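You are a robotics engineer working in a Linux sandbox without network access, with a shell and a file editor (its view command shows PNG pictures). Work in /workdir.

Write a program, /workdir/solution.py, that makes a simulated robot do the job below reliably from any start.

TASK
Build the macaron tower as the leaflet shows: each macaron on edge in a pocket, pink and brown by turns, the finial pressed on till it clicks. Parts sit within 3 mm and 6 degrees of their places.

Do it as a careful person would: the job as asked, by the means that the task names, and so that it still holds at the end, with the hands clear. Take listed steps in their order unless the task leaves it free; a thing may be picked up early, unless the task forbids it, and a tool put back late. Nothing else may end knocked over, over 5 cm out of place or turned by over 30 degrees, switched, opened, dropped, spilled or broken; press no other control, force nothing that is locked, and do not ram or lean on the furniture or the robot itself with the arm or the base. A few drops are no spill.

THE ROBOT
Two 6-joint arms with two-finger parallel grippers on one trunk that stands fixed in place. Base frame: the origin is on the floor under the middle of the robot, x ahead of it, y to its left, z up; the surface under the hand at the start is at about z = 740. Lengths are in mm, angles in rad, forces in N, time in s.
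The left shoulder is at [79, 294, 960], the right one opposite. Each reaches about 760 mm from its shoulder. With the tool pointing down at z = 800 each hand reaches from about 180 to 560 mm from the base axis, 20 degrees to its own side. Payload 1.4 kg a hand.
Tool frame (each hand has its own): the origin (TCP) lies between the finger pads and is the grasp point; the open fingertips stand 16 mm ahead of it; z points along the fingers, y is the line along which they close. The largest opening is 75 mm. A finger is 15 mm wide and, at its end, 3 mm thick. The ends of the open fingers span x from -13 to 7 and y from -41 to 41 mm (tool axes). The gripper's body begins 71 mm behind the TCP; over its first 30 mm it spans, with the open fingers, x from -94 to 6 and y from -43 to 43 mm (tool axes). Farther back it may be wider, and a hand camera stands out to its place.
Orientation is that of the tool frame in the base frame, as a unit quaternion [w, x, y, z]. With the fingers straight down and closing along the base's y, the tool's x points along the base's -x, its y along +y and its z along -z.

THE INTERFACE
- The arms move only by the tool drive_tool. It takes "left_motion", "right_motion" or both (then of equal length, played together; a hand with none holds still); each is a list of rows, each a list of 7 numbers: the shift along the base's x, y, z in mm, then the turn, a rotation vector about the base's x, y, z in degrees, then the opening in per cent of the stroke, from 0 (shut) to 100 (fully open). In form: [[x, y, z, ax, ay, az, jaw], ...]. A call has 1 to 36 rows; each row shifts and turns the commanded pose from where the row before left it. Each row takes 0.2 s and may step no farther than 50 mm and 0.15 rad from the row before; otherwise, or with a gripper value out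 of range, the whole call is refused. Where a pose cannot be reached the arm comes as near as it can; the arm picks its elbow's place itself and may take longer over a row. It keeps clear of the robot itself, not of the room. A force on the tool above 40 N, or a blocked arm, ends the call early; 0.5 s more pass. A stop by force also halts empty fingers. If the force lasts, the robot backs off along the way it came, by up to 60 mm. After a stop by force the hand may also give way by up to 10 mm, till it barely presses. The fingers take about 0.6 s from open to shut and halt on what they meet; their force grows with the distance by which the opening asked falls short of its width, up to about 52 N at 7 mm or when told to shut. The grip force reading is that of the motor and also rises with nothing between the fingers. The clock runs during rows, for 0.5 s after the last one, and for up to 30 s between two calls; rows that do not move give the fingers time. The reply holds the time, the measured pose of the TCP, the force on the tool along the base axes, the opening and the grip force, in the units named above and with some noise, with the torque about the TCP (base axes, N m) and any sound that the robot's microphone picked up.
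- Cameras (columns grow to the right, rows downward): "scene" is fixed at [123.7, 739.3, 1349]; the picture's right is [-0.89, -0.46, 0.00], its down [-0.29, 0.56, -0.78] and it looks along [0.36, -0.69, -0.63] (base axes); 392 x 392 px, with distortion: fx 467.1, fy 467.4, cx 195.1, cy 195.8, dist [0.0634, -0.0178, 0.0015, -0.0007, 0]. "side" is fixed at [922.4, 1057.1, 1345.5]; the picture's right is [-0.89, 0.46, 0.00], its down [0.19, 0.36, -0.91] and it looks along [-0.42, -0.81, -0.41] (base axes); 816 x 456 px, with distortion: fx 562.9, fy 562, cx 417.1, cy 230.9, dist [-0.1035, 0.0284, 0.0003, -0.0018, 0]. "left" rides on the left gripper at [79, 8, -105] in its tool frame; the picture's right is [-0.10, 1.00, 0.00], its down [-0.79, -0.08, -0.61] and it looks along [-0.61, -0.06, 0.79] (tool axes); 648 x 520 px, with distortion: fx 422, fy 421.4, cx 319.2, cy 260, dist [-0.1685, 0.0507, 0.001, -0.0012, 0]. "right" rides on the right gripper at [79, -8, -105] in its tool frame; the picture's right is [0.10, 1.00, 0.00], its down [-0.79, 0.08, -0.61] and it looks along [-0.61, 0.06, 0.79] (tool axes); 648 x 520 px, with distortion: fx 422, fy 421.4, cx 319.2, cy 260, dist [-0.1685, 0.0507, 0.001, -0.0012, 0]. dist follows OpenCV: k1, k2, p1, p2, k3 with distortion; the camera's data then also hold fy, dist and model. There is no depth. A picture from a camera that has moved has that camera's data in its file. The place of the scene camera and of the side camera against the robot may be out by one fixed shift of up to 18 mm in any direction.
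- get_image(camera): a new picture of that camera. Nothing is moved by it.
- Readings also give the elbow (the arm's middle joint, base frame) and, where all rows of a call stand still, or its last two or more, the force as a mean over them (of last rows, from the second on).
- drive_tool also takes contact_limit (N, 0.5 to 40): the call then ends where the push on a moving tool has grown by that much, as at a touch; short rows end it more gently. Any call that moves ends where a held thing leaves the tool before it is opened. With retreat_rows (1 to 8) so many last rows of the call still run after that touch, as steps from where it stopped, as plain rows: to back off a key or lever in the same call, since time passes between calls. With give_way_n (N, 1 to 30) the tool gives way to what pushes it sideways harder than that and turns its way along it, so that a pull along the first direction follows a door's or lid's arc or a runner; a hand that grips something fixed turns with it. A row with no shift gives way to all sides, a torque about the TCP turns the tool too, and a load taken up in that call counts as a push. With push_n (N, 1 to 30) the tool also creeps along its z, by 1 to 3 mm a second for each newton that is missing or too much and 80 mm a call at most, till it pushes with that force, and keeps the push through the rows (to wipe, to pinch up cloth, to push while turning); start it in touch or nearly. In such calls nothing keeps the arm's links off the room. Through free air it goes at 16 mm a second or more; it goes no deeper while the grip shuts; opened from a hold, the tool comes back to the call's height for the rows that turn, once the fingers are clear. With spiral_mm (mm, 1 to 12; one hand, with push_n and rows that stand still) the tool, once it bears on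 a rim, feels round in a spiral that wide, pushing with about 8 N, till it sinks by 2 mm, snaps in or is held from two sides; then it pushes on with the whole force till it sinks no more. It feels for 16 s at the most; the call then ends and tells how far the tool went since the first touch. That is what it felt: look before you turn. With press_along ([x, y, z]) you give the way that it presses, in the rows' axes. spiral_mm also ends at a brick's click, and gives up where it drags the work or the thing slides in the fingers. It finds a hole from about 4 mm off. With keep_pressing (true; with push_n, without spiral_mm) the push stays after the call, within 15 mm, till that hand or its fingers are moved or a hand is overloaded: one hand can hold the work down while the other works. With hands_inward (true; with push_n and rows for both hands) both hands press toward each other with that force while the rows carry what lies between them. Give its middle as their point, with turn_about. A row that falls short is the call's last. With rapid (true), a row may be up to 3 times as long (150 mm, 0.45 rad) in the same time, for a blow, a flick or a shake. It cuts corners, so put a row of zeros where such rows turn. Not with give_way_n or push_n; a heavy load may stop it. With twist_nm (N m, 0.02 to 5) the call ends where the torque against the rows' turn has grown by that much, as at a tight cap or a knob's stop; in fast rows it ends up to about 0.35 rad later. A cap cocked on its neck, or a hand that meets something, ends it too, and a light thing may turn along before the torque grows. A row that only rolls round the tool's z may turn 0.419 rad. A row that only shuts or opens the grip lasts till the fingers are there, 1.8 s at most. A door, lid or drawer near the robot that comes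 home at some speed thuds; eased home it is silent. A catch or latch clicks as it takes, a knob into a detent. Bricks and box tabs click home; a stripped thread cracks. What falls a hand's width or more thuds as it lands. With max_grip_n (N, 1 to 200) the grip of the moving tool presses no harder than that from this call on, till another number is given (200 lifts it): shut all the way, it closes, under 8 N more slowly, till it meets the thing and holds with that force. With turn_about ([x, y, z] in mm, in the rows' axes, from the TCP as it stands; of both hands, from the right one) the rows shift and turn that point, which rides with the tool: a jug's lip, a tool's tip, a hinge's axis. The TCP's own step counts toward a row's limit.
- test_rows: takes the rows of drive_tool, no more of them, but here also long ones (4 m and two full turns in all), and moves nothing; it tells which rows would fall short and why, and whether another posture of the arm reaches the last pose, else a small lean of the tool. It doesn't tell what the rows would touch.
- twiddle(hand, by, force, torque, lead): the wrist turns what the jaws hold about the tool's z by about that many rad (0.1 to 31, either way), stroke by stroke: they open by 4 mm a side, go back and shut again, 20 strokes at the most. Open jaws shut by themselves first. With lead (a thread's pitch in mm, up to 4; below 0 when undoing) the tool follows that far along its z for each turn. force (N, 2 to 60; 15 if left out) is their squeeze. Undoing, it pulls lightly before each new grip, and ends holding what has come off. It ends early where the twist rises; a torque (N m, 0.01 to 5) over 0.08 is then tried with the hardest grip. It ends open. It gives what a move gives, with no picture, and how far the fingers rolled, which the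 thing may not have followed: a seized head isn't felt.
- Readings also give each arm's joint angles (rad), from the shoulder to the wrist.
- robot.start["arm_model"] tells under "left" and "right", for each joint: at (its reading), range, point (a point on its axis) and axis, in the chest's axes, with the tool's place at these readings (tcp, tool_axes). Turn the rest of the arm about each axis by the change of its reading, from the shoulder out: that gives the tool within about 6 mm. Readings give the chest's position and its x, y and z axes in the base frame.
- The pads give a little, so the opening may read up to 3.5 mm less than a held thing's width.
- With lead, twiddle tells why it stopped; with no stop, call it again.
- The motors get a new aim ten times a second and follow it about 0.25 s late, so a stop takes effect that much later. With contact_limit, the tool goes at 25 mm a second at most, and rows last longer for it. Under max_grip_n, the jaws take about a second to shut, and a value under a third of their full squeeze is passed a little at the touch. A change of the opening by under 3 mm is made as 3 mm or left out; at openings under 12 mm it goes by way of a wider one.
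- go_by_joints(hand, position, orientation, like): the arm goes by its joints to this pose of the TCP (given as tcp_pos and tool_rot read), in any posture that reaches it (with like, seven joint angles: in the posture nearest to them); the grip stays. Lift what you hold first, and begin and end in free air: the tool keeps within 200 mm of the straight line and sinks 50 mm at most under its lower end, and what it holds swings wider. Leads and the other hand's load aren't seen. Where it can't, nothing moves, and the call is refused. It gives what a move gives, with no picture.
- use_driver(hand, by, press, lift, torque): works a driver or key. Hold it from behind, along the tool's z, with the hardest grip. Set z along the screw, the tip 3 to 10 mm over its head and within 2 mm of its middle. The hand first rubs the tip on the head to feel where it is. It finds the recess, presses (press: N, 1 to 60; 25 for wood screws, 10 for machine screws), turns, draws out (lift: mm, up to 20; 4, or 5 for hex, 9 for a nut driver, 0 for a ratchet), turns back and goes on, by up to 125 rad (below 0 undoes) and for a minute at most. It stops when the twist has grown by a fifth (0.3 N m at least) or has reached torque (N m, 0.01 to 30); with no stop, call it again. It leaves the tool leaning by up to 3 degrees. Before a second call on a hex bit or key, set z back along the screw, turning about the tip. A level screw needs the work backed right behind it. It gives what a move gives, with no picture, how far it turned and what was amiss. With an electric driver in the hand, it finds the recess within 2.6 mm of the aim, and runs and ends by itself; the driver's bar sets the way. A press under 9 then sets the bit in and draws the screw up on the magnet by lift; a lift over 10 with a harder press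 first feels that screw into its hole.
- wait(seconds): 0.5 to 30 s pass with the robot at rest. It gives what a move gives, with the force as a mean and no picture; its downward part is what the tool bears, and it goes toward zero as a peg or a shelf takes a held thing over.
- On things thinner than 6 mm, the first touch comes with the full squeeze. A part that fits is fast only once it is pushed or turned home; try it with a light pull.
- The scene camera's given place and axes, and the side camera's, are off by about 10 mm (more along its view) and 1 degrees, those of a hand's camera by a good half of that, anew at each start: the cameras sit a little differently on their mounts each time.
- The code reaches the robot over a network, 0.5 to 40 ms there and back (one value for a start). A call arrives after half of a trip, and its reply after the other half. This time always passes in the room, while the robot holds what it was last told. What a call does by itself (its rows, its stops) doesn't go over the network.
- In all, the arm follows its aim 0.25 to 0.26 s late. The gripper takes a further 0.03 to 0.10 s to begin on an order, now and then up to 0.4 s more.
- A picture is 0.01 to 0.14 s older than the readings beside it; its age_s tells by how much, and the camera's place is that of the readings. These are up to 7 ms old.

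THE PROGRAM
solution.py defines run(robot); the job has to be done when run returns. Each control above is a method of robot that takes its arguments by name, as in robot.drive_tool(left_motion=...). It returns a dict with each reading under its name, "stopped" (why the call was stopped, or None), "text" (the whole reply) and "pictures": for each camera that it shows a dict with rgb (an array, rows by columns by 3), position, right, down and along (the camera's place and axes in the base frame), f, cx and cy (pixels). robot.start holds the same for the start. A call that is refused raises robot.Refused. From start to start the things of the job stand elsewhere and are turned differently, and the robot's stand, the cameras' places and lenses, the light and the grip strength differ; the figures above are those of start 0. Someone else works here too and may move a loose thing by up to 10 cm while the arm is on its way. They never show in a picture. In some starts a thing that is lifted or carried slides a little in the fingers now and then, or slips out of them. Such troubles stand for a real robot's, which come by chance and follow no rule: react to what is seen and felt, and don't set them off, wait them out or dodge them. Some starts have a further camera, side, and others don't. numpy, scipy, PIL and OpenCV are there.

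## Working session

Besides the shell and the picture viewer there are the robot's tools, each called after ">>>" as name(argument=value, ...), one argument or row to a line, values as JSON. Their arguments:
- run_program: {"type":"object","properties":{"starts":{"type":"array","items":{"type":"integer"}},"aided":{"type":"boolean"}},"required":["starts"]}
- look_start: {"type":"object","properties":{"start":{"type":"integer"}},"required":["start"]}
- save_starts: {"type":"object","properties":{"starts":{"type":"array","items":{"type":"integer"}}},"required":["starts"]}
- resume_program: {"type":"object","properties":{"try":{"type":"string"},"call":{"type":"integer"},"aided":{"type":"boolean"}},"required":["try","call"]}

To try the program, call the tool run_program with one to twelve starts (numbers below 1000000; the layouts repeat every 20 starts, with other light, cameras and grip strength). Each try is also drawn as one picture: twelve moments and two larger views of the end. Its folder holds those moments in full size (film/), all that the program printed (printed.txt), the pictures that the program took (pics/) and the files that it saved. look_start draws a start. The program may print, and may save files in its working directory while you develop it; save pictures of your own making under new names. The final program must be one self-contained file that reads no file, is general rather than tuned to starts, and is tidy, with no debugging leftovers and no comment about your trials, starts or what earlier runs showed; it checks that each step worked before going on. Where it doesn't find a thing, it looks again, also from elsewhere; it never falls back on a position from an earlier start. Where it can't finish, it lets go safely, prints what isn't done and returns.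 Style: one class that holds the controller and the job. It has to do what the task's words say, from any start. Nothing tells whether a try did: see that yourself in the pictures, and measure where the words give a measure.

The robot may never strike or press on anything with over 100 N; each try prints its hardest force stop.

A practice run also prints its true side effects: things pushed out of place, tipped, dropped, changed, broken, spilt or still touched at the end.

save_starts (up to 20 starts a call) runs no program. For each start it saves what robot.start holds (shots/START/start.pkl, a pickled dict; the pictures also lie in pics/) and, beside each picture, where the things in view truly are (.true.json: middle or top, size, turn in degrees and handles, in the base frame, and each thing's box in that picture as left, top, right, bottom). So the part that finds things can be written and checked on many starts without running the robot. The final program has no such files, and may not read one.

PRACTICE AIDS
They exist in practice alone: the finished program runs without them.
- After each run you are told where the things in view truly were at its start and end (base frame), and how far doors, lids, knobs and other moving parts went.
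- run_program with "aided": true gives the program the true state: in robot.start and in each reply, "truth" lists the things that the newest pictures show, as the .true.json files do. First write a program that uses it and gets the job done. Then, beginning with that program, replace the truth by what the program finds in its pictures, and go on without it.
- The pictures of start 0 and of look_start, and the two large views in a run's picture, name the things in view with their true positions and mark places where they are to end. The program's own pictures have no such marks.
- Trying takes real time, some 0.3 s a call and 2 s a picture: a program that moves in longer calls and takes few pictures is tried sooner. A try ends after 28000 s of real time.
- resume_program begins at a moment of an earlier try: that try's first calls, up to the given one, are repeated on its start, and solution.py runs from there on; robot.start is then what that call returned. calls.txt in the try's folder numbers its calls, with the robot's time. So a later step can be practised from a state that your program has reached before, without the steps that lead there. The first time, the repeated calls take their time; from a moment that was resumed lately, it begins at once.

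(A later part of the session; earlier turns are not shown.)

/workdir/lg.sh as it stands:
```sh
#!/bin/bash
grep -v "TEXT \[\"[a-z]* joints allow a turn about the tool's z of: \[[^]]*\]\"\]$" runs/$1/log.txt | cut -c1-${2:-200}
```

```bash
cd /workdir && cat src/75_handle.py src/80_job.py src/90_run.py
```

```text
    # ---------------------------------------------------------------- handling

    def take(self, way):
        """Looks at the thing from just above, goes down to it and shuts the fingers."""
        arm, thing, opening = way.arm, way.thing, way.grasp.width + 2 * way.grasp.play
        self.log("WAY", arm.name, thing.name, thing.pose[:3, 3], way.cost, way.grasp.width, way.take.postures[0], way.put.postures[0], way.take.blind, way.put.blind)
        self.way = way
        self.park(self.other(arm))
        own = inv(thing.pose) @ way.take.hand
        if way.take.blind:
            self.confirm(thing, self.watch(arm, thing, 170))
        self.travel(arm, self.raised(thing.pose @ own, self.HOVER), jaw=opening + 20)
        if not way.take.blind:
            self.confirm(thing, self.look(arm))
        self.approach(arm, thing.pose @ own, (28, 14, 5), jaw=opening + 2)
        for allowed in (2, 2.5, 3, 4):
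            self.approach(arm, thing.pose @ own, (0,))
            if norm(gap(thing.pose @ own, self.hand_at(arm))[:3]) < allowed:
                break
        else:
            self.lose(thing)
            raise RuntimeError(f"the {arm.name} hand doesn't get down to the {thing.name}")
        self.drive(arm, [np.zeros(6)] * 2, jaw=0, max_grip_n=thing.grip)
        self.log("took", thing.name, gap(thing.pose @ own, self.hand_at(arm)) * np.repeat([1, 1 / DEG], 3), arm.width, self.reply[arm.name + "_grasp_force"])
        arm.held, arm.origin = thing, self.hand_at(arm)
        arm.grasp = inv(arm.origin) @ thing.pose
        arm.grasp[1, 3] = way.grasp.pose[1, 3]
        if not -5 < arm.width - way.grasp.width < 3:
            self.let_go(arm)
            self.lose(thing)
            raise RuntimeError(f"the {arm.name} hand didn't get hold of the {thing.name}")

    def let_go(self, arm, play=EASE):
        """Opens the fingers a little and goes straight up, till they are well above the thing."""
        thing = arm.held
        self.set_pose(thing, self.hand_at(arm) @ arm.grasp)
        arm.held, top = None, self.heights(thing, thing.pose).max()
        self.drive(arm, [np.zeros(6)], jaw=arm.width + 2 * play + 2)
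        for _ in range(2):
            if self.hand_at(arm)[2, 3] < top + 22:
                self.follow(arm, self.upward(arm, top + 45 - self.hand_at(arm)[2, 3]), pace=14, rest=0)

    def aim(self, way):
        """The pose of the hand, near the planned one, at which what it holds is at the goal."""
        held = way.put.hand @ way.arm.grasp
        goal = spun_like(way.goal, held, way.thing.notch) if way.thing in self.tiers else aligned(held, way.goal)
        return goal @ inv(way.arm.grasp)

    def steer(self, way, tier=None, first=True):
        """Mends the aim by a picture of the held thing and the tier under it; the hand may block a later look."""
        view = self.look(way.arm)
        if tier:
            before = tier.pose
            (self.confirm if first else self.refit)(tier, view)
            way.goal, way.put.hand = (tier.pose @ inv(before) @ pose for pose in (way.goal, way.put.hand))
        if not self.refit_held(way.arm, view) and tier:
            raise RuntimeError(f"the {way.thing.name} isn't in the {way.arm.name} hand as it should be")
        return self.aim(way)

    def carry(self, way, aside=0.0):
        """Takes the thing, lifts it from among its neighbours and brings it over its goal, or that far aside of it."""
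        self.take(way)
        over = self.raised(self.aim(way), self.HOVER) @ shift(aside * Y)
        self.travel(way.arm, over, rise=2 * self.RADIUS + 18, pace=24)

    def relocate(self, way):
        """Puts a thing down somewhere else on the table and looks how it has come to rest."""
        self.carry(way)
        self.approach(way.arm, self.steer(way), (20, 8, 4, 2.5))
        self.let_go(way.arm, 9)
        if self.refit(way.thing, self.look(way.arm), (6, 6, 4, 0.1, 0.1, 0.1)) < 0.85:
            self.lose(way.thing)

    def route(self, things, goal, push=0):
        """The way that takes one of these things to the goal; None after one was only put where it is easier to get."""
        starts, end = self.ends(things, goal, push)
        way = self.plan(starts, end)
        step = None if way and way.cost < 9 else self.detour(starts, end, way.cost if way else 2 * self.HOPELESS)
        if step or way:
            return self.relocate(step) if step else way
        near = [part for part in self.parts
                if part not in self.tower + things and self.distance(part.pose[:3, 3], things) < 45]
        for thing in near + things:
            rests = [rest for rest in self.rests(thing) if norm(gap(rest, thing.pose)) > 40]
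            ways = list(filter(None, (self.plan(*self.ends([thing], rest)) for rest in rests)))
            if ways:
                self.relocate(min(ways, key=lambda way: way.cost))
                break
        else:
            self.lose(things[0])
        raise RuntimeError(f"no hand can bring a {things[0].name} to its place")

    def empty_hand(self, arm):
        """Puts back what the hand holds, or notes that it has been dropped, and lifts the hand clear."""
        if arm.held:
            self.drive(arm, [np.zeros(6)] * 5)
        if arm.held and arm.width < 12:
            thing, arm.held = arm.held, None
            thing.pose = shift(*self.hand_at(arm)[:2, 3], self.table + 20)
            self.lose(thing)
        if arm.held:
            self.travel(arm, self.raised(arm.origin, self.HOVER), rise=25)
            self.approach(arm, arm.origin, (20, 10, 5, 1))
            self.let_go(arm, 5)
        elif self.clearance(arm, [arm.q], self.hand_points(arm, arm.width), self.room + self.trunk)[0] < 8:
            self.follow(arm, self.upward(arm, self.HOVER), pace=14)

    def recover(self):
        """After a trouble: empties the hands and looks for what is missing; tells how many searches were in vain."""
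        vain = 0
        for arm in self.arms:
            self.empty_hand(arm)
        near_tower = any(self.distance(thing.pose[:3, 3], self.tower) < 70 for thing in self.missing)
        while self.missing:
            vain += not self.search(self.missing.pop())
        if near_tower and self.riders(self.top):
            self.inspect(self.top)
        return vain

    # ---------------------------------------------------------------- the job

    def seat(self, tier, pocket):
        """The pose of a macaron in this pocket."""
        return tier.pose @ frame(pocket * tier.pitch * Z) @ lying((tier.ring, 0, self.RADIUS), 0)

    def settle(self, macaron, tier, view=None):
        """Counts a macaron to the tower if it stands in a pocket for its colour, for all that a picture can tell."""
        pocket = self.pocket_of(macaron, tier)
        seat, place = self.seat(tier, pocket), macaron.pose[:3, 3]
        self.log("RESULT", (inv(seat) @ macaron.pose)[:3, 3] * [-1, 1, 1], (inv(seat) @ macaron.pose)[:2, 2] / DEG) if view else 0
        if view and -12 < place[2] - seat[2, 3] < 6:
            place = self.point_at(view, self.project(view, place), seat[2, 3])
        offset, upright = apply(inv(seat), place), abs(seat[:3, 2] @ macaron.pose[:3, 2]) > np.cos(11 * DEG)
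        sits = macaron.colour == tier.colours[pocket % len(tier.colours)] and upright and norm(offset) < 7
        self.tower = [member for member in self.tower if member is not macaron]
        if sits:
            self.tower.append(macaron)
            macaron.pose = seat @ shift(np.clip(offset, -self.PLAY, self.PLAY))
        return sits

    @staticmethod
    def pocket_of(macaron, tier):
        return round(heading(apply(inv(tier.pose), macaron.pose[:3, 3])) / tier.pitch) % tier.pockets

    def centre(self, tier):
        """Slides the large tier over the table to where both arms can work on it."""
        if self.home is not None and norm(tier.pose[:3, 3] - self.home) < 25:
            return True
        here, macarons = tier.pose[:3, 3], [part.pose[0, 3] for part in self.parts if part.colour != "gold"]
        others = [other for other in self.things if other not in self.tower]
        spots = self.free_spots(tier, tier.rim + 8)
        spots = spots[spots[:, 0] > max(315, min(macarons) + 55)]
        strain = np.maximum(norm(spots - self.left.base, axis=1) - 25, norm(spots - self.right.base, axis=1))
        for spot in spots[np.argsort(strain)][:40]:
            if norm((spot - here)[:2]) < 25:
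                break
            room = self.distance(np.linspace((*here[:2], self.table + 2), spot + 2 * Z, 30), others)
            goal = frame(tier.pose[:3, :3], spot + tier.base * Z)
            way = room.min() > min(tier.rim + 4, room[0] - 1) and self.plan(*self.ends([tier], goal))
            if way:
                self.take(way)
                self.follow(way.arm, self.straight(way.arm, self.hand_at(way.arm), way.put.hand), pace=14)
                self.let_go(way.arm, 10)
                if not self.respot(tier, self.look(way.arm)):
                    self.lose(tier)
                return False
        self.home = here.copy()
        return True

    def fill(self, tier):
        """Stands a macaron in one of the tier's empty pockets; true once all are seen to be filled."""
        if tier is self.tiers[0] and not self.centre(tier):
            return False
        for part in self.parts:
            if part.colour in tier.colours and part not in self.tower:
                self.settle(part, tier)
        empty = set(range(tier.pockets)) - {self.pocket_of(rider, tier) for rider in self.riders(tier)}
        if not empty:
            return self.inspect(tier)
        pocket, macarons = self.choose(tier, empty)
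        way = self.route(macarons, self.seat(tier, pocket))
        if way:
            self.stand(way, tier)
        return False

    def choose(self, tier, pockets):
        """The next pocket and the macarons that may go there: the easiest for a fallen one, else the hardest."""
        def cost(choice, otherwise=99):
            way = self.plan(*self.ends(choice[1], self.seat(tier, choice[0])))
            return way.cost if way else otherwise

        choices = [(k, self.loose(tier.colours[k % len(tier.colours)])) for k in pockets]
        singles = [(k, [part]) for k, parts in choices for part in parts]
        strays = [(k, [part]) for k, (part,) in singles if self.distance(part.pose[:3, 3], [tier]) < 25]
        tipped = [(k, [part]) for k, (part,) in singles if abs(part.pose[2, 2]) > 0.2]
        easiest = min(strays or tipped, key=cost, default=None)
        if strays or tipped and cost(easiest) < 16:
            return easiest
        return max(choices, key=lambda choice: cost(choice, -1))

    def full(self, tier):
        """Whether a tier still has all its macarons; if not, goes on filling it."""
        return len(self.riders(tier)) == tier.pockets or self.fill(tier)

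    def loose(self, colour):
        """The parts of this colour that aren't on the tower yet; that there is none is an error."""
        parts = [part for part in self.of_colour(colour) if part not in self.tower]
        if not parts:
            self.miss(colour)
            raise RuntimeError(f"a {self.missing[-1].name} is missing")
        return parts

    def stand(self, way, tier):
        """Lowers a macaron into its pocket, and checks that it stands there."""
        arm, macaron = way.arm, way.thing
        self.carry(way)
        self.approach(arm, self.steer(way, tier), (26, 17, 14))
        self.approach(arm, self.steer(way, tier, first=False), (10, 6, 3, 0.5))
        self.let_go(arm)
        view = self.look(arm)
        self.track(tier, view)
        if not self.examine(macaron, tier, view):
            self.lose(macaron)
        if macaron not in self.tower:
            raise RuntimeError(f"the {macaron.name} doesn't stand in its pocket")

    def examine(self, macaron, tier, view):
        """Finds whether a macaron stands in its pocket or has tipped aside; false if the picture doesn't tell."""
        seat, hiders = self.seat(tier, self.pocket_of(macaron, tier)), self.hiders(macaron, view)
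        fits = [self.fit_outline(macaron, view, seat @ frame(tip * Y, 8 * tip * Z), np.repeat([4, 0.1], 3), 6, hiders)
                for tip in (0, 0.85, -0.85)]
        best = max(fits, key=lambda fit: fit.good * fit.support * fit.share ** 2)
        self.log("examine", macaron.name, [(int(fit.support), round(float(fit.share), 2)) for fit in fits])
        told = best.good and best.support > 45 and best.share > (0.72 if best is fits[0] else 0.85)
        if told:
            macaron.pose = best.pose
            self.settle(macaron, tier, view)
        return told

    def inspect(self, tier):
        """Looks the tier over from above, till each macaron was seen well; true if none has left its pocket."""
        unseen, last = self.riders(tier), self.way.arm
        for arm, roll in ((last, 0), (last, 1.3), (last, -1.3), (self.other(last), 0)):
            view = unseen and self.watch(arm, tier, 250, roll, -0.3)
            if view:
                self.confirm(tier, view)
                unseen = [macaron for macaron in unseen if not self.examine(macaron, tier, view)]
                for macaron in list(unseen):
                    share = self.filled(macaron, view)
                    if share is not None and share < 0.2:
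                        self.lose(macaron)
                        unseen.remove(macaron)
        return len(self.riders(tier)) == tier.pockets

    def push(self, arm, goal, force, step=np.zeros(6)):
        """Presses straight down with this force while making a step; tells how far above the goal the hand stays."""
        self.drive(arm, [step / 2] * 2 + [np.zeros(6)] * 2, push_n=force, press_along=[0, 0, -1])
        self.log("pressed", force, gap(goal, self.hand_at(arm)) * np.repeat([1, 1 / DEG], 3), self.reply[arm.name + "_wrist_force"], arm.width)
        return self.hand_at(arm)[2, 3] - goal[2, 3]

    def put_on_peg(self, way, tier=None):
        """Lowers what the hand holds onto a peg; where it only stands on the peg's top, tries again a little aside."""
        arm, self.clicked = way.arm, False
        outward = self.azimuth(arm, way.goal[:3, 3])
        for far, turn in [(0, 0), (0, 0), *itertools.product((2.7, 4.5), (0, 3, 1, 4, 2, 5))]:
            aside = apply(frame((outward + turn * np.pi / 3) * Z), -far * Y)
            goal = shift(aside) @ self.steer(way, tier, first=False)
            self.approach(arm, goal, (20, 16, 13, 11))
            if self.push(arm, goal, self.FEEL) < 7 or self.clicked:
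                return goal
            self.push(arm, goal, 1)
            self.approach(arm, goal, (19, 25))
        raise RuntimeError(f"the {way.thing.name} doesn't go onto the peg")

    def click_home(self, arm, goal):
        """Pushes ever harder, against the way the hand gives; where the finial jams, eases off and tries from aside."""
        outward, mend = frame(self.azimuth(arm, goal[:3, 3]) * Z), np.array([0.7, 0.7, 0, 0.7, 0.7, 0])
        for aside in (0 * X, -4 * X, 7 * X, 5 * Y, -5 * Y, -8 * X):
            aim = shift(apply(outward, aside) - goal[:3, 2] * [10, 10, 0]) @ goal
            for force in (self.PRESS / 2, self.PRESS):
                if not self.clicked:
                    self.push(arm, goal, force, gap(self.hand_at(arm), aim) * mend)
            self.push(arm, goal, 1, gap(self.hand_at(arm), goal) * mend)
            if self.clicked:
                return
        raise RuntimeError("the finial didn't click")

    def stack(self, tier):
        """Sets a tier on the peg of the one below, which is looked at past the held tier's rim; true once it sits."""
        below = self.tiers[self.tiers.index(tier) - 1]
        goal = below.pose @ shift(0, 0, self.COLUMN_TOP + tier.base)
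        offset = inv(goal) @ tier.pose
        turns = [heading(pose[:, 0]) for pose in offset @ spins(tier.pitch)]
        turn = min(turns, key=lambda yaw: abs(wrap(yaw, np.pi / 2)))
        self.log("STACKED", offset[:3, 3], offset[:2, 2] / DEG, wrap(turn, tier.notch) / DEG)
        on_peg = norm(offset[:3, 3] * [1, 1, 1.5]) < 10 and norm(offset[:2, 2]) < 4 * DEG
        if on_peg and abs(wrap(turn, tier.notch)) < 5 * DEG:
            tier.pose = goal @ frame(turn * Z)
            self.tower.append(tier)
            return True
        way = self.full(below) and self.route([tier], goal, self.FEEL)
        if not way:
            return False
        arm, hover = way.arm, shift(self.HOVER * Z)

        def room(aside):
            q = self.readings_for(arm, hover @ way.put.hand @ shift(aside * Y))
            points = self.hand_points(arm, way.grasp.width)
            return min(self.slack(arm, q) * 200, self.clearance(arm, [q], points, [tier])[0])

        self.carry(way, max((below.rim + 10, -below.rim - 10), key=room))
        goal = self.steer(way, below)
        self.follow(arm, self.straight(arm, self.hand_at(arm), hover @ goal), pace=20)
        check(self, "over" + tier.name[0])
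        self.approach(arm, goal, (32, 26))
        self.push(arm, self.put_on_peg(way), 1)
        self.let_go(arm, 9)
        tier.pose = way.goal @ frame(heading((inv(way.goal) @ tier.pose)[:, 0]) * Z)
        if not self.refit(tier, self.look(arm)):
            self.confirm(tier, self.watch(arm, tier, 250, 0, -0.3))
        return False

    def crown(self, tier):
        """Presses the finial onto the top tier's peg; true once it has clicked home."""
        seat = shift(0, 0, self.COLUMN_TOP + self.FINIAL / 2)
        way = self.full(tier) and self.route(self.loose("gold"), tier.pose @ seat, self.PRESS)
        if not way:
            return False
        self.carry(way)
        self.drive(way.arm, [np.zeros(6)] * 3, max_grip_n=200)
        self.approach(way.arm, self.steer(way, tier), (30, 24))
        check(self, "overf")
        self.click_home(way.arm, self.put_on_peg(way, tier))
        self.let_go(way.arm, 7)
        self.tower.append(way.thing)
        return True

    def insist(self, step, *arguments):
        """Repeats a step till it is done; recovers from what goes wrong, and shuns the postures in which it did."""
        troubles = 0
        for _ in range(60):
            try:
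                troubles += 3 * self.recover()
                if step(*arguments):
                    return
            except (RuntimeError, self.robot.Refused) as trouble:
                self.log("TROUBLE", trouble)
                troubles += 1
                if troubles > 9:
                    raise
                if self.way:
                    self.shunned += [(self.way.arm, hold.postures[0]) for hold in (self.way.take, self.way.put)]
        raise RuntimeError("the step never came to an end")

    def steps(self):
        """The job in the leaflet's order: what each step is called, its method and what that works on."""
        large, medium, small = self.tiers
        return [("finding the parts", self.survey), ("placing the large tier", self.centre, large),
                ("the pink and brown macarons", self.fill, large), ("the medium tier", self.stack, medium),
                ("the green macarons", self.fill, medium), ("the small tier", self.stack, small),
                ("the yellow macarons", self.fill, small), ("the finial", self.crown, small),
                ("the last look", self.fill, small)]

    def build(self):
        """Does the job as far as it can be done, and leaves both hands empty and raised."""
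        steps = self.steps()
        try:
            while steps:
                self.insist(*steps[0][1:])
                steps.pop(0)
            print("The tower is built.")
        except Exception as trouble:
            print(f"Stopped because {trouble}. Not done: {', '.join(step[0] for step in steps)}.")
        for arm, action in itertools.product(self.arms, (self.empty_hand, self.park)):
            try:
                action(arm)
            except Exception as trouble:
                print(f"The {arm.name} hand may not be clear: {trouble}.")


def run(robot):
    TowerBuilder(robot).build()
```

```bash
cd /workdir && for n in 206 207; do echo == $n; ls runs/047_start$n | head -20; grep "WHEN\|INJECT\|TROUBLE\|DONE\|STUDIED\|TEXT" runs/047_start$n/log.txt | cut -c1-260; done
```

```text
== 206
calls.txt
ck_centre_61.pkl
ck_large_272.pkl
ck_medium_460.pkl
ck_overm_282.pkl
ck_overs_482.pkl
ck_stackm_321.pkl
ck_stacks_494.pkl
ck_survey_49.pkl
film
film.png
log.txt
pics
printed.txt
rec.pkl
solution.py
[0 p0 0s] WHEN {'macaron': (3, 11, 20), 'small tier': (1,)}
[49 p22 108s] DONE survey [561.44 -46.47 767.78]
[61 p24 157s] DONE centre [418.87 -30.18 770.12]
[106 p32 249s] TEXT ['heard: thud']
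[106 p32 249s] INJECTED 15 36 [418.8, 119.1, 908.2]
[106 p32 249s] TROUBLE the left arm was stopped: injected drop
[113 p35 265s] STUDIED [416.24 126.97 761.78] [('p', [526.0, 31.0, 754.0], 1)] []
[119 p38 307s] STUDIED [525.59  31.48 754.31] [('p', [526.0, 33.0, 754.0], 2)] []
[272 p70 629s] DONE large [418.67 -38.   770.11]
[321 p77 688s] DONE stackm [418.76 -38.37 770.86]
[330 p78 715s] INJECTED 3 25 [454.1, -287.4, 871.8]
[330 p78 715s] TROUBLE the right arm was stopped: injected drop
[337 p81 731s] STUDIED [ 445.23 -286.72  761.78] [('g', [410.0, -319.0, 762.0], 36)] []
[460 p106 936s] DONE medium [420.72 -33.35 768.81]
[468 p107 958s] INJECTED 8 16 [551.0, -502.4, 828.7]
[468 p107 958s] TROUBLE the right arm was stopped: injected drop
[494 p112 1009s] DONE stacks [419.08 -32.61 768.5 ]
[543 p121 1096s] TEXT ['heard: thud']
[543 p121 1096s] INJECTED 14 23 [434.2, -105.5, 960.5]
[543 p121 1096s] TROUBLE the right arm was stopped: injected drop
[550 p124 1111s] STUDIED [ 431.06 -106.72  761.78] [] ['yellow']
[565 p131 1147s] STUDIED [ 446.54 -301.09  759.78] [('y', [448.0, -288.0, 764.0], 31)] []
[619 p143 1287s] TROUBLE the yellow macaron isn't in the right hand as it should be
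[636 p145 1341s] TROUBLE the yellow macaron isn't in the right hand as it should be
[653 p147 1392s] TROUBLE the yellow macaron isn't in the right hand as it should be
[675 p150 1452s] TROUBLE the yellow macaron isn't in the right hand as it should be
[693 p152 1509s] TROUBLE the yellow macaron isn't in the right hand as it should be
[714 p155 1567s] TROUBLE the yellow macaron isn't in the right hand as it should be
[731 p157 1621s] TROUBLE the yellow macaron isn't in the right hand as it should be
[763 p161 1714s] TEXT ['stops so far: 1, the hardest at 41 N', 'stopped in row 4 (right hand): the force on the tool passed its limit at 41 N (the readings are from after the stop); the commanded pose is now the measured one']
[763 p161 1714s] TROUBLE the right arm was stopped: stopped in row 4 (right hand): the force on the tool passed its limit at 41 N (the readings are from after the stop); the commanded pose is now the measured one
[764 p161 1716s] TEXT ['stops so far: 1, the hardest at 41 N']
[765 p161 1731s] TEXT ['stops so far: 1, the hardest at 41 N']
[767 p162 1732s] TEXT ['stops so far: 1, the hardest at 41 N']
[768 p162 1733s] TEXT ['stops so far: 1, the hardest at 41 N']
[769 p162 1735s] TEXT ['stops so far: 1, the hardest at 41 N']
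[770 p162 1736s] TEXT ['stops so far: 1, the hardest at 41 N']
[771 p162 1738s] TEXT ['stops so far: 1, the hardest at 41 N']
[772 p162 1739s] TEXT ['stops so far: 2, the hardest at 42 N', 'stopped in row 4 (right hand): the force on the tool passed its limit at 42 N (the readings are from after the stop); the commanded pose is now the measured one']
[772 p162 1739s] TROUBLE the right arm was stopped: stopped in row 4 (right hand): the force on the tool passed its limit at 42 N (the readings are from after the stop); the commanded pose is now the measured one
    b.insist(*step[1:]); b.log('DONE',name,b.tiers[0].pose[:3,3]); check(b,name)
== 207
calls.txt
ck_centre_60.pkl
ck_crown_685.pkl
ck_large_244.pkl
ck_last_691.pkl
ck_medium_418.pkl
ck_overf_534.pkl
ck_overf_665.pkl
ck_overm_265.pkl
ck_overs_428.pkl
ck_small_505.pkl
ck_stackm_277.pkl
ck_stacks_440.pkl
ck_survey_49.pkl
film
film.png
log.txt
pics
printed.txt
rec.pkl
[0 p0 0s] WHEN {'macaron': (5, 14, 20), 'medium tier': (1,)}
[49 p22 110s] DONE survey [455.9    8.31 767.14]
[60 p24 149s] DONE centre [365.25  10.25 769.55]
[148 p41 291s] INJECTED 18 27 [418.4, -3.1, 878.7]
[148 p41 291s] TROUBLE the left arm was stopped: injected drop
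[156 p44 317s] STUDIED [421.94  -7.43 761.14] [('p', [331.0, 172.0, 762.0], 84)] []
[244 p63 487s] DONE large [369.29  12.27 769.18]
[252 p64 502s] INJECTED 3 28 [515.7, 266.3, 878.4]
[252 p64 502s] TROUBLE the left arm was stopped: injected drop
[277 p69 542s] DONE stackm [366.13  11.4  768.25]
[366 p86 694s] INJECTED 3 25 [314.2, -265.7, 841.4]
[366 p86 694s] TROUBLE the right arm was stopped: injected drop
[373 p89 712s] STUDIED [ 315.74 -267.28  761.14] [('g', [297.0, -286.0, 764.0], 26)] []
[418 p99 789s] DONE medium [365.36  12.87 769.96]
[440 p103 833s] DONE stacks [367.41  13.04 770.11]
[505 p116 947s] DONE small [369.85  18.98 773.01]
[563 p125 1062s] TEXT ['right hand out of reach, approached as far as the arm can: row 3 (row 3: joint 4 at its end (1 is at the shoulder); short by 3.0 mm and 0.017 rad)']
[566 p125 1066s] TEXT ['right hand out of reach, approached as far as the arm can: row 3 (row 3: joint 4 at its end (1 is at the shoulder); short by 3.0 mm and 0.017 rad)']
[569 p125 1069s] TEXT ['right hand out of reach, approached as far as the arm can: row 2 (row 2: joint 4 at its end (1 is at the shoulder); short by 4.0 mm and 0.017 rad)']
[570 p125 1070s] TEXT ['right hand out of reach, approached as far as the arm can: row 2 (row 2: joint 4 at its end (1 is at the shoulder); short by 6.0 mm and 0.017 rad)']
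[575 p126 1075s] TEXT ['right hand out of reach, approached as far as the arm can: row 3 (row 3: joint 4 at its end (1 is at the shoulder); short by 4.0 mm and 0.017 rad)']
[576 p126 1076s] TEXT ['right hand out of reach, approached as far as the arm can: row 1 (row 1: joint 4 at its end (1 is at the shoulder); short by 0.0 mm and 0.0 rad)']
[577 p126 1077s] TEXT ['right hand out of reach, approached as far as the arm can: row 1 (row 1: joint 4 at its end (1 is at the shoulder); short by 0.0 mm and 0.0 rad)']
[579 p126 1079s] TEXT ['right hand out of reach, approached as far as the arm can: row 1 (row 1: joint 4 at its end (1 is at the shoulder); short by 3.0 mm and 0.017 rad)']
[581 p127 1080s] TEXT ['right hand out of reach, approached as far as the arm can: row 2 (row 2: joint 4 at its end (1 is at the shoulder); short by 4.0 mm and 0.017 rad)']
[583 p127 1082s] TEXT ['right hand out of reach, approached as far as the arm can: row 2 (row 2: joint 4 at its end (1 is at the shoulder); short by 3.0 mm and 0.017 rad)']
[585 p127 1083s] TEXT ['right hand out of reach, approached as far as the arm can: row 1 (row 1: joint 4 at its end (1 is at the shoulder); short by 0.0 mm and 0.0 rad)']
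[586 p127 1084s] TEXT ['right hand out of reach, approached as far as the arm can: row 1 (row 1: joint 4 at its end (1 is at the shoulder); short by 0.0 mm and 0.0 rad)']
[587 p127 1085s] TEXT ['right hand out of reach, approached as far as the arm can: row 1 (row 1: joint 4 at its end (1 is at the shoulder); short by 4.0 mm and 0.017 rad)']
[588 p127 1086s] TEXT ['right hand out of reach, approached as far as the arm can: row 1 (row 1: joint 4 at its end (1 is at the shoulder); short by 3.0 mm and 0.0 rad)']
[590 p128 1087s] TEXT ['right hand out of reach, approached as far as the arm can: row 2 (row 2: joint 4 at its end (1 is at the shoulder); short by 7.0 mm and 0.017 rad)']
[591 p128 1088s] TEXT ['right hand out of reach, approached as far as the arm can: row 2 (row 2: joint 4 at its end (1 is at the shoulder); short by 5.0 mm and 0.0 rad)']
[593 p128 1089s] TEXT ['right hand out of reach, approached as far as the arm can: row 1 (row 1: joint 4 at its end (1 is at the shoulder); short by 4.0 mm and 0.0 rad)']
[594 p128 1090s] TEXT ['right hand out of reach, approached as far as the arm can: row 1 (row 1: joint 4 at its end (1 is at the shoulder); short by 0.0 mm and 0.0 rad)']
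[595 p128 1091s] TEXT ['right hand out of reach, approached as far as the arm can: row 1 (row 1: joint 4 at its end (1 is at the shoulder); short by 0.0 mm and 0.0 rad)']
[596 p128 1091s] TEXT ['right hand out of reach, approached as far as the arm can: row 1 (row 1: joint 4 at its end (1 is at the shoulder); short by 5.0 mm and 0.0 rad)']
[597 p128 1092s] TEXT ['right hand out of reach, approached as far as the arm can: row 2 (row 2: joint 4 at its end (1 is at the shoulder); short by 6.0 mm and 0.0 rad)']
[600 p129 1094s] TEXT ['right hand out of reach, approached as far as the arm can: row 1 (row 1: joint 4 at its end (1 is at the shoulder); short by 3.0 mm and 0.017 rad)']
[603 p129 1098s] TEXT ['right hand out of reach, approached as far as the arm can: row 1 (row 1: joint 4 at its end (1 is at the shoulder); short by 0.0 mm and 0.0 rad)']
[604 p129 1099s] TEXT ['right hand out of reach, approached as far as the arm can: row 1 (row 1: joint 4 at its end (1 is at the shoulder); short by 0.0 mm and 0.0 rad)']
[605 p129 1099s] TEXT ['right hand out of reach, approached as far as the arm can: row 1 (row 1: joint 4 at its end (1 is at the shoulder); short by 4.0 mm and 0.017 rad)']
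[606 p129 1100s] TEXT ['right hand out of reach, approached as far as the arm can: row 3 (row 3: joint 4 at its end (1 is at the shoulder); short by 3.0 mm and 0.017 rad)']
[611 p130 1106s] TEXT ['right hand out of reach, approached as far as the arm can: row 2 (row 2: joint 4 at its end (1 is at the shoulder); short by 4.0 mm and 0.017 rad)']
[612 p130 1106s] TEXT ['right hand out of reach, approached as far as the arm can: row 1 (row 1: joint 4 at its end (1 is at the shoulder); short by 0.0 mm and 0.0 rad)']
[613 p130 1107s] TEXT ['right hand out of reach, approached as far as the arm can: row 1 (row 1: joint 4 at its end (1 is at the shoulder); short by 0.0 mm and 0.0 rad)']
[614 p130 1108s] TEXT ['right hand out of reach, approached as far as the arm can: row 1 (row 1: joint 4 at its end (1 is at the shoulder); short by 4.0 mm and 0.017 rad)']
[615 p130 1108s] TEXT ['right hand out of reach, approached as far as the arm can: row 1 (row 1: joint 4 at its end (1 is at the shoulder); short by 3.0 mm and 0.017 rad)']
[617 p131 1110s] TEXT ['right hand out of reach, approached as far as the arm can: row 2 (row 2: joint 4 at its end (1 is at the shoulder); short by 5.0 mm and 0.017 rad)']
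[618 p131 1110s] TEXT ['right hand out of reach, approached as far as the arm can: row 2 (row 2: joint 4 at its end (1 is at the shoulder); short by 3.0 mm and 0.017 rad)']
[619 p131 1111s] TEXT ['right hand out of reach, approached as far as the arm can: row 2 (row 2: joint 4 at its end (1 is at the shoulder); short by 3.0 mm and 0.017 rad)']
[620 p131 1112s] TEXT ['right hand out of reach, approached as far as the arm can: row 3 (row 3: joint 4 at its end (1 is at the shoulder); short by 3.0 mm and 0.017 rad)']
[621 p131 1113s] TEXT ['right hand out of reach, approached as far as the arm can: row 1 (row 1: joint 4 at its end (1 is at the shoulder); short by 0.0 mm and 0.0 rad)']
[622 p131 1114s] TEXT ['right hand out of reach, approached as far as the arm can: row 1 (row 1: joint 4 at its end (1 is at the shoulder); short by 0.0 mm and 0.0 rad)']
[623 p131 1115s] TEXT ['right hand out of reach, approached as far as the arm can: row 1 (row 1: joint 4 at its end (1 is at the shoulder); short by 4.0 mm and 0.017 rad)']
[624 p131 1116s] TEXT ['right hand out of reach, approached as far as the arm can: row 2 (row 2: joint 4 at its end (1 is at the shoulder); short by 6.0 mm and 0.017 rad)']
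[626 p132 1117s] TEXT ['right hand out of reach, approached as far as the arm can: row 2 (row 2: joint 4 at its end (1 is at the shoulder); short by 5.0 mm and 0.017 rad)']
[627 p132 1118s] TEXT ['right hand out of reach, approached as far as the arm can: row 2 (row 2: joint 4 at its end (1 is at the shoulder); short by 5.0 mm and 0.017 rad)']
[628 p132 1118s] TEXT ['right hand out of reach, approached as far as the arm can: row 2 (row 2: joint 4 at its end (1 is at the shoulder); short by 5.0 mm and 0.0 rad)']
[630 p132 1120s] TEXT ['right hand out of reach, approached as far as the arm can: row 1 (row 1: joint 4 at its end (1 is at the shoulder); short by 0.0 mm and 0.0 rad)']
[631 p132 1121s] TEXT ['right hand out of reach, approached as far as the arm can: row 1 (row 1: joint 4 at its end (1 is at the shoulder); short by 0.0 mm and 0.0 rad)']
[632 p132 1122s] TEXT ['right hand out of reach, approached as far as the arm can: row 1 (row 1: joint 4 at its end (1 is at the shoulder); short by 5.0 mm and 0.0 rad)']
[633 p132 1122s] TEXT ['right hand out of reach, approached as far as the arm can: row 2 (row 2: joint 4 at its end (1 is at the shoulder); short by 5.0 mm and 0.0 rad)']
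[637 p133 1126s] TEXT ['stops so far: 1, the hardest at 40 N', 'stopped in row 2 (right hand): the force on the tool passed its limit at 40 N (the readings are from after the stop); the commanded pose is now the measured one']
[637 p133 1126s] TROUBLE the right arm was stopped: stopped in row 2 (right hand): the force on the tool passed its limit at 40 N (the readings are from after the stop); the commanded pose is now the measured one
[638 p133 1127s] TEXT ['stops so far: 1, the hardest at 40 N']
[639 p133 1132s] TEXT ['stops so far: 1, the hardest at 40 N']
[640 p133 1133s] TEXT ['stops so far: 1, the hardest at 40 N']
[641 p133 1134s] TEXT ['stops so far: 1, the hardest at 40 N']
[642 p133 1135s] TEXT ['stops so far: 1, the hardest at 40 N']
[643 p133 1136s] TEXT ['stops so far: 1, the hardest at 40 N']
[644 p133 1137s] TEXT ['stops so far: 1, the hardest at 40 N']
[645 p133 1139s] TEXT ['stops so far: 1, the hardest at 40 N']
[646 p133 1142s] TEXT ['stops so far: 1, the hardest at 40 N']
[647 p134 1142s] TROUBLE the finial isn't where it was
[648 p134 1146s] TEXT ['stops so far: 1, the hardest at 40 N']
[650 p135 1150s] TEXT ['stops so far: 1, the hardest at 40 N']
[652 p136 1155s] TEXT ['stops so far: 1, the hardest at 40 N']
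[653 p137 1155s] STUDIED [ 506.86 -371.59  764.46] [('g', [512.0, -375.0, 758.0], 0)] []
[654 p137 1164s] TEXT ['stops so far: 1, the hardest at 40 N']
[656 p138 1165s] TEXT ['stops so far: 1, the hardest at 40 N']
[657 p138 1166s] TEXT ['stops so far: 1, the hardest at 40 N']
[658 p138 1168s] TEXT ['stops so far: 1, the hardest at 40 N']
[659 p138 1168s] TEXT ['stops so far: 1, the hardest at 40 N']
[660 p138 1170s] TEXT ['stops so far: 1, the hardest at 40 N']
[661 p138 1177s] TEXT ['stops so far: 1, the hardest at 40 N']
[662 p138 1178s] TEXT ['stops so far: 1, the hardest at 40 N']
[664 p139 1180s] TEXT ['stops so far: 1, the hardest at 40 N']
[665 p139 1181s] TEXT ['stops so far: 1, the hardest at 40 N']
[667 p140 1182s] TEXT ['stops so far: 1, the hardest at 40 N']
[668 p140 1183s] TEXT ['stops so far: 1, the hardest at 40 N']
[669 p140 1184s] TEXT ['stops so far: 1, the hardest at 40 N']
[670 p140 1185s] TEXT ['stops so far: 1, the hardest at 40 N']
[671 p140 1186s] TEXT ['stops so far: 1, the hardest at 40 N']
[672 p140 1188s] TEXT ['stops so far: 1, the hardest at 40 N']
[673 p140 1188s] TEXT ['stops so far: 1, the hardest at 40 N']
[674 p140 1189s] TEXT ['stops so far: 1, the hardest at 40 N']
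[676 p141 1191s] TEXT ['stops so far: 1, the hardest at 40 N']
[677 p141 1192s] TEXT ['stops so far: 1, the hardest at 40 N']
[678 p141 1193s] TEXT ['stops so far: 1, the hardest at 40 N']
[679 p141 1194s] TEXT ['stops so far: 1, the hardest at 40 N']
[680 p141 1195s] TEXT ['stops so far: 1, the hardest at 40 N']
[681 p141 1196s] TEXT ['stops so far: 1, the hardest at 40 N']
[682 p141 1198s] TEXT ['heard: snap', 'stops so far: 1, the hardest at 40 N']
[683 p141 1199s] TEXT ['stops so far: 1, the hardest at 40 N']
[684 p141 1201s] TEXT ['stops so far: 1, the hardest at 40 N']
[685 p141 1203s] TEXT ['stops so far: 1, the hardest at 40 N']
[685 p141 1203s] DONE crown [365.15  11.86 769.68]
[686 p141 1206s] TEXT ['stops so far: 1, the hardest at 40 N']
[688 p142 1209s] TEXT ['stops so far: 1, the hardest at 40 N']
[690 p143 1212s] TEXT ['stops so far: 1, the hardest at 40 N']
[691 p144 1212s] DONE last [366.6   14.3  769.26]
[692 p144 1217s] TEXT ['stops so far: 1, the hardest at 40 N']
```

```bash
cd /workdir && cat dev.py e7.py e10.py; cat sh.py r.sh
```

```text
# ---- development only
import pickle, time, sys, traceback
np.set_printoptions(precision=2,suppress=True,linewidth=200)
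class Rec:
    def __init__(s,robot):
        s.r=robot; s.Refused=robot.Refused; s.start=robot.start; s.calls=[]; s.f=open('log.txt','w'); s.pics=0; s.base=0; s.clock=0
    def log(s,*a): print('[%d p%d %.0fs]'%(len(s.calls),s.pics,s.clock),*[('%.2f'%x if isinstance(x,(float,np.floating)) else x) for x in a],file=s.f,flush=True)
    def __getattr__(s,n):
        f=getattr(s.r,n)
        def call(**k):
            r=f(**k)
            c={a:b for a,b in r.items() if a not in('pictures',)}
            c['pictures']={cn:{a:b for a,b in p.items() if a!='rgb'} for cn,p in r.get('pictures',{}).items()}
            for cn,p in r.get('pictures',{}).items():
                s.pics+=1; c['pictures'][cn]['png']=cv2.imencode('.png',p['rgb'],[cv2.IMWRITE_PNG_COMPRESSION,1])[1]
            s.calls.append((n,k,c)); s.clock=r.get('clock',s.clock)
            odd=[l for l in r['text'].split('\n') if l and not l.startswith(('left_','right_','clock','chest','taken','left joints allow','right joints allow'))]
            odd=[l for l in odd if 'joints allow' not in l]
            if odd and n!='get_image': s.log('TEXT',odd)
            return r
        return call
    def save(s,b=None):
        st=None if b is None else dict(arms={a.name:(a.errors,a.eye) for a in b.arms},table=b.table,things=[(t.name,t.colour,t.pose) for t in b.tiers+b.parts],full={k:v for k,v in vars(b).items() if k not in('robot','log','reply') and not callable(v)})
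        pickle.dump((s.start,s.calls,st),open('rec.pkl','wb'))
def check(b,tag):
    d={k:v for k,v in vars(b).items() if k not in('robot','log','reply') and not callable(v)}
    pickle.dump(d,open('ck_%s_%d.pkl'%(tag,len(b.robot.calls)+b.robot.base),'wb'))
def restore(robot,f):
    R=Rec(robot); b=TowerBuilder.__new__(TowerBuilder); vars(b).update(pickle.load(open('/workdir/runs/'+f,'rb'))); b.robot=R; b.log=R.log; b.reply=robot.start
    R.base=int(f.split('_')[-1][:-4])
    for t in b.trays:
        if not hasattr(t,'slot'): t.slot=t.pose@lying(24.5*Z,0)
    b.clicked=False; b.home=getattr(b,'home',None)
    for k,t in enumerate(b.tiers):
        n=b.make_tier(t.name); n.pose=t.pose; n.identity=t.identity; vars(t).update(vars(n))
    for p in b.parts:
        if p.colour=='gold': n=b.make_part('gold',p.pose); n.identity=p.identity; vars(p).update(vars(n))
    if not hasattr(b,'shunned'):
        b.way=None; b.shunned=[]
        b.parts=[b.make_part('gold',p.pose+shift(0,0,b.table+11.5-p.pose[2,3])-np.eye(4)) if p.colour=='gold' else p for p in b.parts]
    return R,b
def make(robot):
    R=Rec(robot); b=TowerBuilder(R); b.log=R.log; return R,b
NAMES=['survey','centre','large','stackm','medium','stacks','small','crown','last']
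def run(robot):
    spec=RESUME
    R,b=restore(robot,spec[0]) if spec else make(robot)
    try:
        for name,step in list(zip(NAMES,b.steps()))[spec[1] if spec else 0:spec[2] if spec else 9]:
            b.insist(*step[1:])
            b.log('DONE',name,b.tiers[0].pose[:3,3])
            check(b,name)
        for a in b.arms: b.park(a)
        print('BUILT')
    except Exception: b.log(traceback.format_exc()); print('EXC')
    finally: R.save(b)
class Dropper(Rec):
    cut=None
    def drive_tool(s,**k):
        if s.cut is not None:
            key=[a for a in k if a.endswith('_motion')][0]; rows=k[key]; n=3+int(s.cut*max(len(rows)-7,1))
            k[key]=rows[:n]+[r[:6]+[s.open] for r in rows[n:n+3]]; s.cut=None
            r=Rec.__getattr__(s,'drive_tool')(**k); s.log('INJECTED',n,len(rows),r[key[:-6]+'tcp_pos']); r=dict(r); r['stopped']='injected drop'; return r
        return Rec.__getattr__(s,'drive_tool')(**k)
class Clumsy(TowerBuilder):
    def take(s,way):
        TowerBuilder.take(s,way)
        if way.thing is s.tiers[0]: return
        kind='macaron' if 'macaron' in way.thing.name else way.thing.name
        s.seen[kind]=s.seen.get(kind,0)+1
        if s.seen[kind] in s.when.get(kind,()):
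            s.robot.cut=s.rng.random()**1.5; s.robot.open=(way.arm.width+8)/75*100
NAMES=['survey','centre','large','stackm','medium','stacks','small','crown','last']
def run(robot):
    R=Dropper(robot); b=Clumsy(R); b.log=R.log
    b.rng=g=np.random.default_rng(int(abs(robot.start['left_tcp_pos'][0])*10)+SEED); b.seen={}
    b.when={'macaron':(int(g.integers(1,8)),int(g.integers(11,16)),int(g.integers(18,22))),['finial','medium tier','small tier'][int(g.integers(3))]:(1,)}
    b.log('WHEN',b.when)
    try:
        for name,step in zip(NAMES,b.steps()):
            b.insist(*step[1:]); b.log('DONE',name,b.tiers[0].pose[:3,3]); check(b,name)
        for a in b.arms: b.park(a)
        print('BUILT')
    except Exception: b.log(traceback.format_exc()); print('EXC')
    finally: R.save(b)
# sh.py RUN cols scale call... : montage of the pictures taken at these calls
import sys,pickle,cv2,numpy as np
run=sys.argv[1];cols=int(sys.argv[2]);sc=float(sys.argv[3])
start,calls,_=pickle.load(open(f'/workdir/runs/{run}/rec.pkl','rb')); ims=[]
for c in sys.argv[4:]:
    for n,p in calls[int(c)-1][2]['pictures'].items():
        im=cv2.resize(cv2.imdecode(p['png'],1)[...,::-1].copy(),None,fx=sc,fy=sc,interpolation=cv2.INTER_AREA); cv2.putText(im,c+n[0],(3,14),0,0.5,(0,255,255),1); ims.append(im)
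h=max(i.shape[0] for i in ims);w=max(i.shape[1] for i in ims); M=np.zeros(((len(ims)+cols-1)//cols*h,cols*w,3),np.uint8)
for k,i in enumerate(ims): M[k//cols*h:k//cols*h+i.shape[0],k%cols*w:k%cols*w+i.shape[1]]=i
cv2.imwrite('/workdir/v/a.jpg',M)
#!/bin/bash
# r.sh RUN from to [cols]: log lines between these calls
./lg.sh $1 ${4:-190} | awk -F'[][ ]' -v a=$2 -v b=$3 '$2>=a && $2<=b' | grep -v "\] patch\|\] spot\|\] inspect" | uniq
```

```bash
cd /workdir && ./r.sh 047_start207 505 640 | grep -v TEXT | head -90
```

```text
[505 p116 947s] refit small tier 126 0.90 [-1.68  1.3   2.27  1.66 -0.83  0.14]
[505 p116 947s] examine yellow macaron [(56, 1.0), (29, 0.91), (33, 0.72)]
[505 p116 947s] RESULT [-6.17  1.39  3.28] [3.23 1.59]
[505 p116 947s] examine yellow macaron [(95, 0.99), (48, 0.44), (40, 0.44)]
[505 p116 947s] RESULT [-3.71 -3.9   0.17] [-1.45  0.91]
[505 p116 947s] examine yellow macaron [(97, 1.0), (56, 0.52), (46, 0.45)]
[505 p116 947s] RESULT [-3.92  3.83 -0.67] [-2.62  0.37]
[505 p116 947s] DONE small [369.85  18.98 773.01]
[505 p116 947s] WAY right finial [ 508.02 -274.08  748.48] 11.71 23.50 [0.29 0.95 1.41 0.85 2.35 1.62] [ 0.19  1.14  1.24  0.96  2.34 -1.34] False False
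[507 p117 984s] refit finial 74 0.95 [-3.2  -0.56  4.39 -1.03 -0.21 -0.18]
[512 p117 990s] took finial [ 2.11  0.17 -0.4  -0.14 -0.51 -0.03] 23.00 14.00
[515 p118 999s] held finial 34 1.00 [ 0.69  0.27 -2.58 -0.32  2.22 -1.28] 23.00
[522 p119 1007s] refit finial 48 1.00 [ 0.4  -1.71 -3.89  0.35  0.76 -0.11]
[522 p119 1007s] WAY right finial [ 510.76 -371.3   759.34] 5.52 23.50 [-0.15  0.87  1.46  0.58  1.6   0.07] [0.79 0.51 1.26 1.07 1.6  0.14] False False
[524 p120 1014s] refit finial 79 0.90 [ 2.56 -3.25 -0.44 -0.32  0.59  0.91]
[529 p120 1022s] took finial [ 1.06  0.24 -0.3   0.17 -0.25 -0.34] 22.80 16.60
[532 p121 1029s] refit small tier 131 0.89 [ 2.71 -0.33 -0.42  1.66 -2.15 -0.5 ]
[532 p121 1029s] held finial 41 1.00 [ 1.94  0.02 -1.56 -0.33 -3.22  0.2 ] 22.20
[535 p122 1032s] refit small tier 118 1.00 [-0.29 -1.42  1.61 -1.87  1.4  -0.02]
[535 p122 1032s] held finial 40 0.98 [ 0.85 -0.02 -1.03  0.14 -1.6   0.28] 22.20
[540 p122 1038s] pressed 7 [-0.46 -0.7   7.71 -0.17 -0.04 -0.15] [-3.1, -3.4, 7.1] 22.20
[541 p122 1039s] pressed 1 [ 0.55 -0.6   7.91 -0.14 -0.15 -0.15] [-6.9, -6.3, 0.7] 22.20
[544 p123 1042s] refit small tier 120 1.00 [-1.25  0.62 -1.52 -1.03  1.09  0.06]
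[544 p123 1042s] held finial 24 0.60 [ 3.9  -0.4  -3.83  0.44  1.67 -0.35] 22.20
[544 p123 1042s] held finial 40 1.00 [ 0.33 -0.05 -0.43 -0.3  -1.04  0.36] 22.20
[549 p123 1047s] pressed 7 [ 1.44  1.11  9.92  0.23 -0.21  0.04] [-5.7, -6.8, 2.3] 22.20
[550 p123 1048s] pressed 1 [ 1.54  1.52 10.21  0.23 -0.21  0.04] [-7.1, -7.4, 0.3] 22.20
[553 p124 1051s] refit small tier 106 0.91 [-0.46  1.15 -2.98 -1.27  1.76  0.5 ]
[553 p124 1051s] held finial 39 1.00 [ 0.89 -0.08 -1.07 -0.1  -1.56  0.04] 22.20
[558 p124 1057s] pressed 7 [-1.1  -1.06 13.88 -0.23  0.53 -0.23] [-3.0, -3.1, 6.8] 22.20
[559 p124 1058s] pressed 1 [ 0.61  0.13 13.9  -0.01  0.24 -0.23] [2.0, 3.1, 9.8] 22.20
[562 p125 1060s] refit small tier 106 1.00 [ 0.06 -0.8   1.44  0.22 -0.4  -0.44]
[562 p125 1060s] held finial 37 0.97 [ 1.66 -0.15 -2.09  0.03 -3.41 -0.02] 22.20
[567 p125 1067s] pressed 7 [-1.92 -4.1  14.71  1.   -1.2   0.54] [-5.6, -6.0, 2.5] 22.20
[568 p125 1068s] pressed 1 [-2.13 -4.21 14.51  1.   -1.2   0.54] [4.2, 4.0, 13.5] 22.20
[571 p126 1070s] refit small tier 75 0.99 [-1.34  1.69 -2.14 -0.76  0.73  0.39]
[571 p126 1070s] held finial 35 0.92 [ 0.26 -0.01 -0.35 -0.15 -0.5  -0.31] 22.20
[576 p126 1076s] pressed 7 [-6.9  -6.53 14.44  1.58 -1.6  -0.02] [2.8, -0.5, 22.1] 22.20
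[577 p126 1077s] pressed 1 [-7.01 -6.23 14.97  1.77 -1.78 -0.02] [1.7, 0.0, 21.1] 22.20
[580 p127 1079s] refit small tier 76 1.00 [-1.11 -2.13 -2.6   0.15  0.99  0.01]
[580 p127 1079s] held finial 35 0.92 [-0.81  0.06  0.98  0.02  1.37 -0.32] 22.20
[585 p127 1083s] pressed 7 [-1.77 -2.66 14.79  0.98 -1.13  0.  ] [-2.5, -2.8, 24.0] 22.20
[586 p127 1084s] pressed 1 [-2.08 -2.97 15.    1.09 -1.09  0.01] [1.6, 0.2, 25.3] 22.20
[589 p128 1086s] refit small tier 76 1.00 [-1.11 -0.5  -0.93 -0.09 -0.02  0.01]
[589 p128 1086s] held finial 37 0.95 [-0.65  0.11  0.81  0.1   1.11 -0.23] 22.20
[594 p128 1090s] pressed 7 [-3.66 -4.3  15.57  0.37 -0.02  0.04] [-1.7, -2.6, 22.3] 22.20
[595 p128 1091s] pressed 1 [-4.07 -4.71 15.57  0.37 -0.02  0.04] [2.3, 0.9, 21.7] 22.20
[598 p129 1092s] refit small tier 82 1.00 [ 1.66  1.81  1.23  0.37 -0.16 -0.21]
[598 p129 1092s] held finial 37 0.95 [ 0.97 -0.09 -1.23 -0.03 -1.84 -0.05] 22.20
[603 p129 1098s] pressed 7 [-3.97 -2.71 14.53  1.41 -1.24 -0.15] [-2.1, -3.3, 24.7] 22.20
[604 p129 1099s] pressed 1 [-4.37 -2.61 15.03  1.41 -1.24 -0.15] [1.2, 1.0, 25.7] 22.20
[607 p130 1100s] refit small tier 76 1.00 [-1.12 -2.67 -1.34 -0.37  0.27  0.32]
[607 p130 1100s] held finial 37 0.95 [ 0.3  -0.02 -0.37 -0.13 -0.58 -0.06] 22.20
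[612 p130 1106s] pressed 7 [-6.57 -2.95 12.38  2.21 -1.19 -0.23] [-1.9, -1.2, 26.1] 22.20
[613 p130 1107s] pressed 1 [-6.58 -3.47 12.81  2.36 -1.27 -0.23] [-1.6, -0.6, 25.6] 22.20
[616 p131 1108s] refit small tier 76 1.00 [ 0.76 -3.34 -4.39 -0.08  0.09  0.1 ]
[616 p131 1108s] held finial 37 0.95 [-0.73  0.06  0.9   0.13  1.15  0.02] 22.20
[621 p131 1113s] pressed 7 [-2.27 -3.78 15.07  0.72 -0.93  0.37] [-3.7, -4.4, 29.5] 22.20
[622 p131 1114s] pressed 1 [-2.78 -4.09 15.39  0.75 -1.04  0.37] [2.9, 2.3, 31.8] 22.20
[625 p132 1116s] refit small tier 76 1.00 [-2.57  1.12 -0.6  -0.83  0.28 -0.15]
[625 p132 1116s] held finial 36 0.92 [-0.67  0.05  0.81 -0.06  1.2  -0.03] 22.20
[630 p132 1120s] pressed 7 [-5.45 -3.92 14.34  0.5  -0.09  0.31] [4.9, 4.3, 38.4] 22.20
[631 p132 1121s] pressed 1 [-5.16 -4.23 14.46  0.64 -0.16  0.31] [2.7, 4.1, 37.0] 22.20
[634 p133 1122s] refit small tier 81 1.00 [ 3.   -0.51 -0.84  0.48 -0.06 -0.68]
[634 p133 1122s] held finial 37 0.95 [ 0.8  -0.06 -1.03 -0.02 -1.55 -0.15] 22.20
[637 p133 1126s] TROUBLE the right arm was stopped: stopped in row 2 (right hand): the force on the tool passed its limit at 40 N (the readings are from after the stop); the commanded pose i
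```

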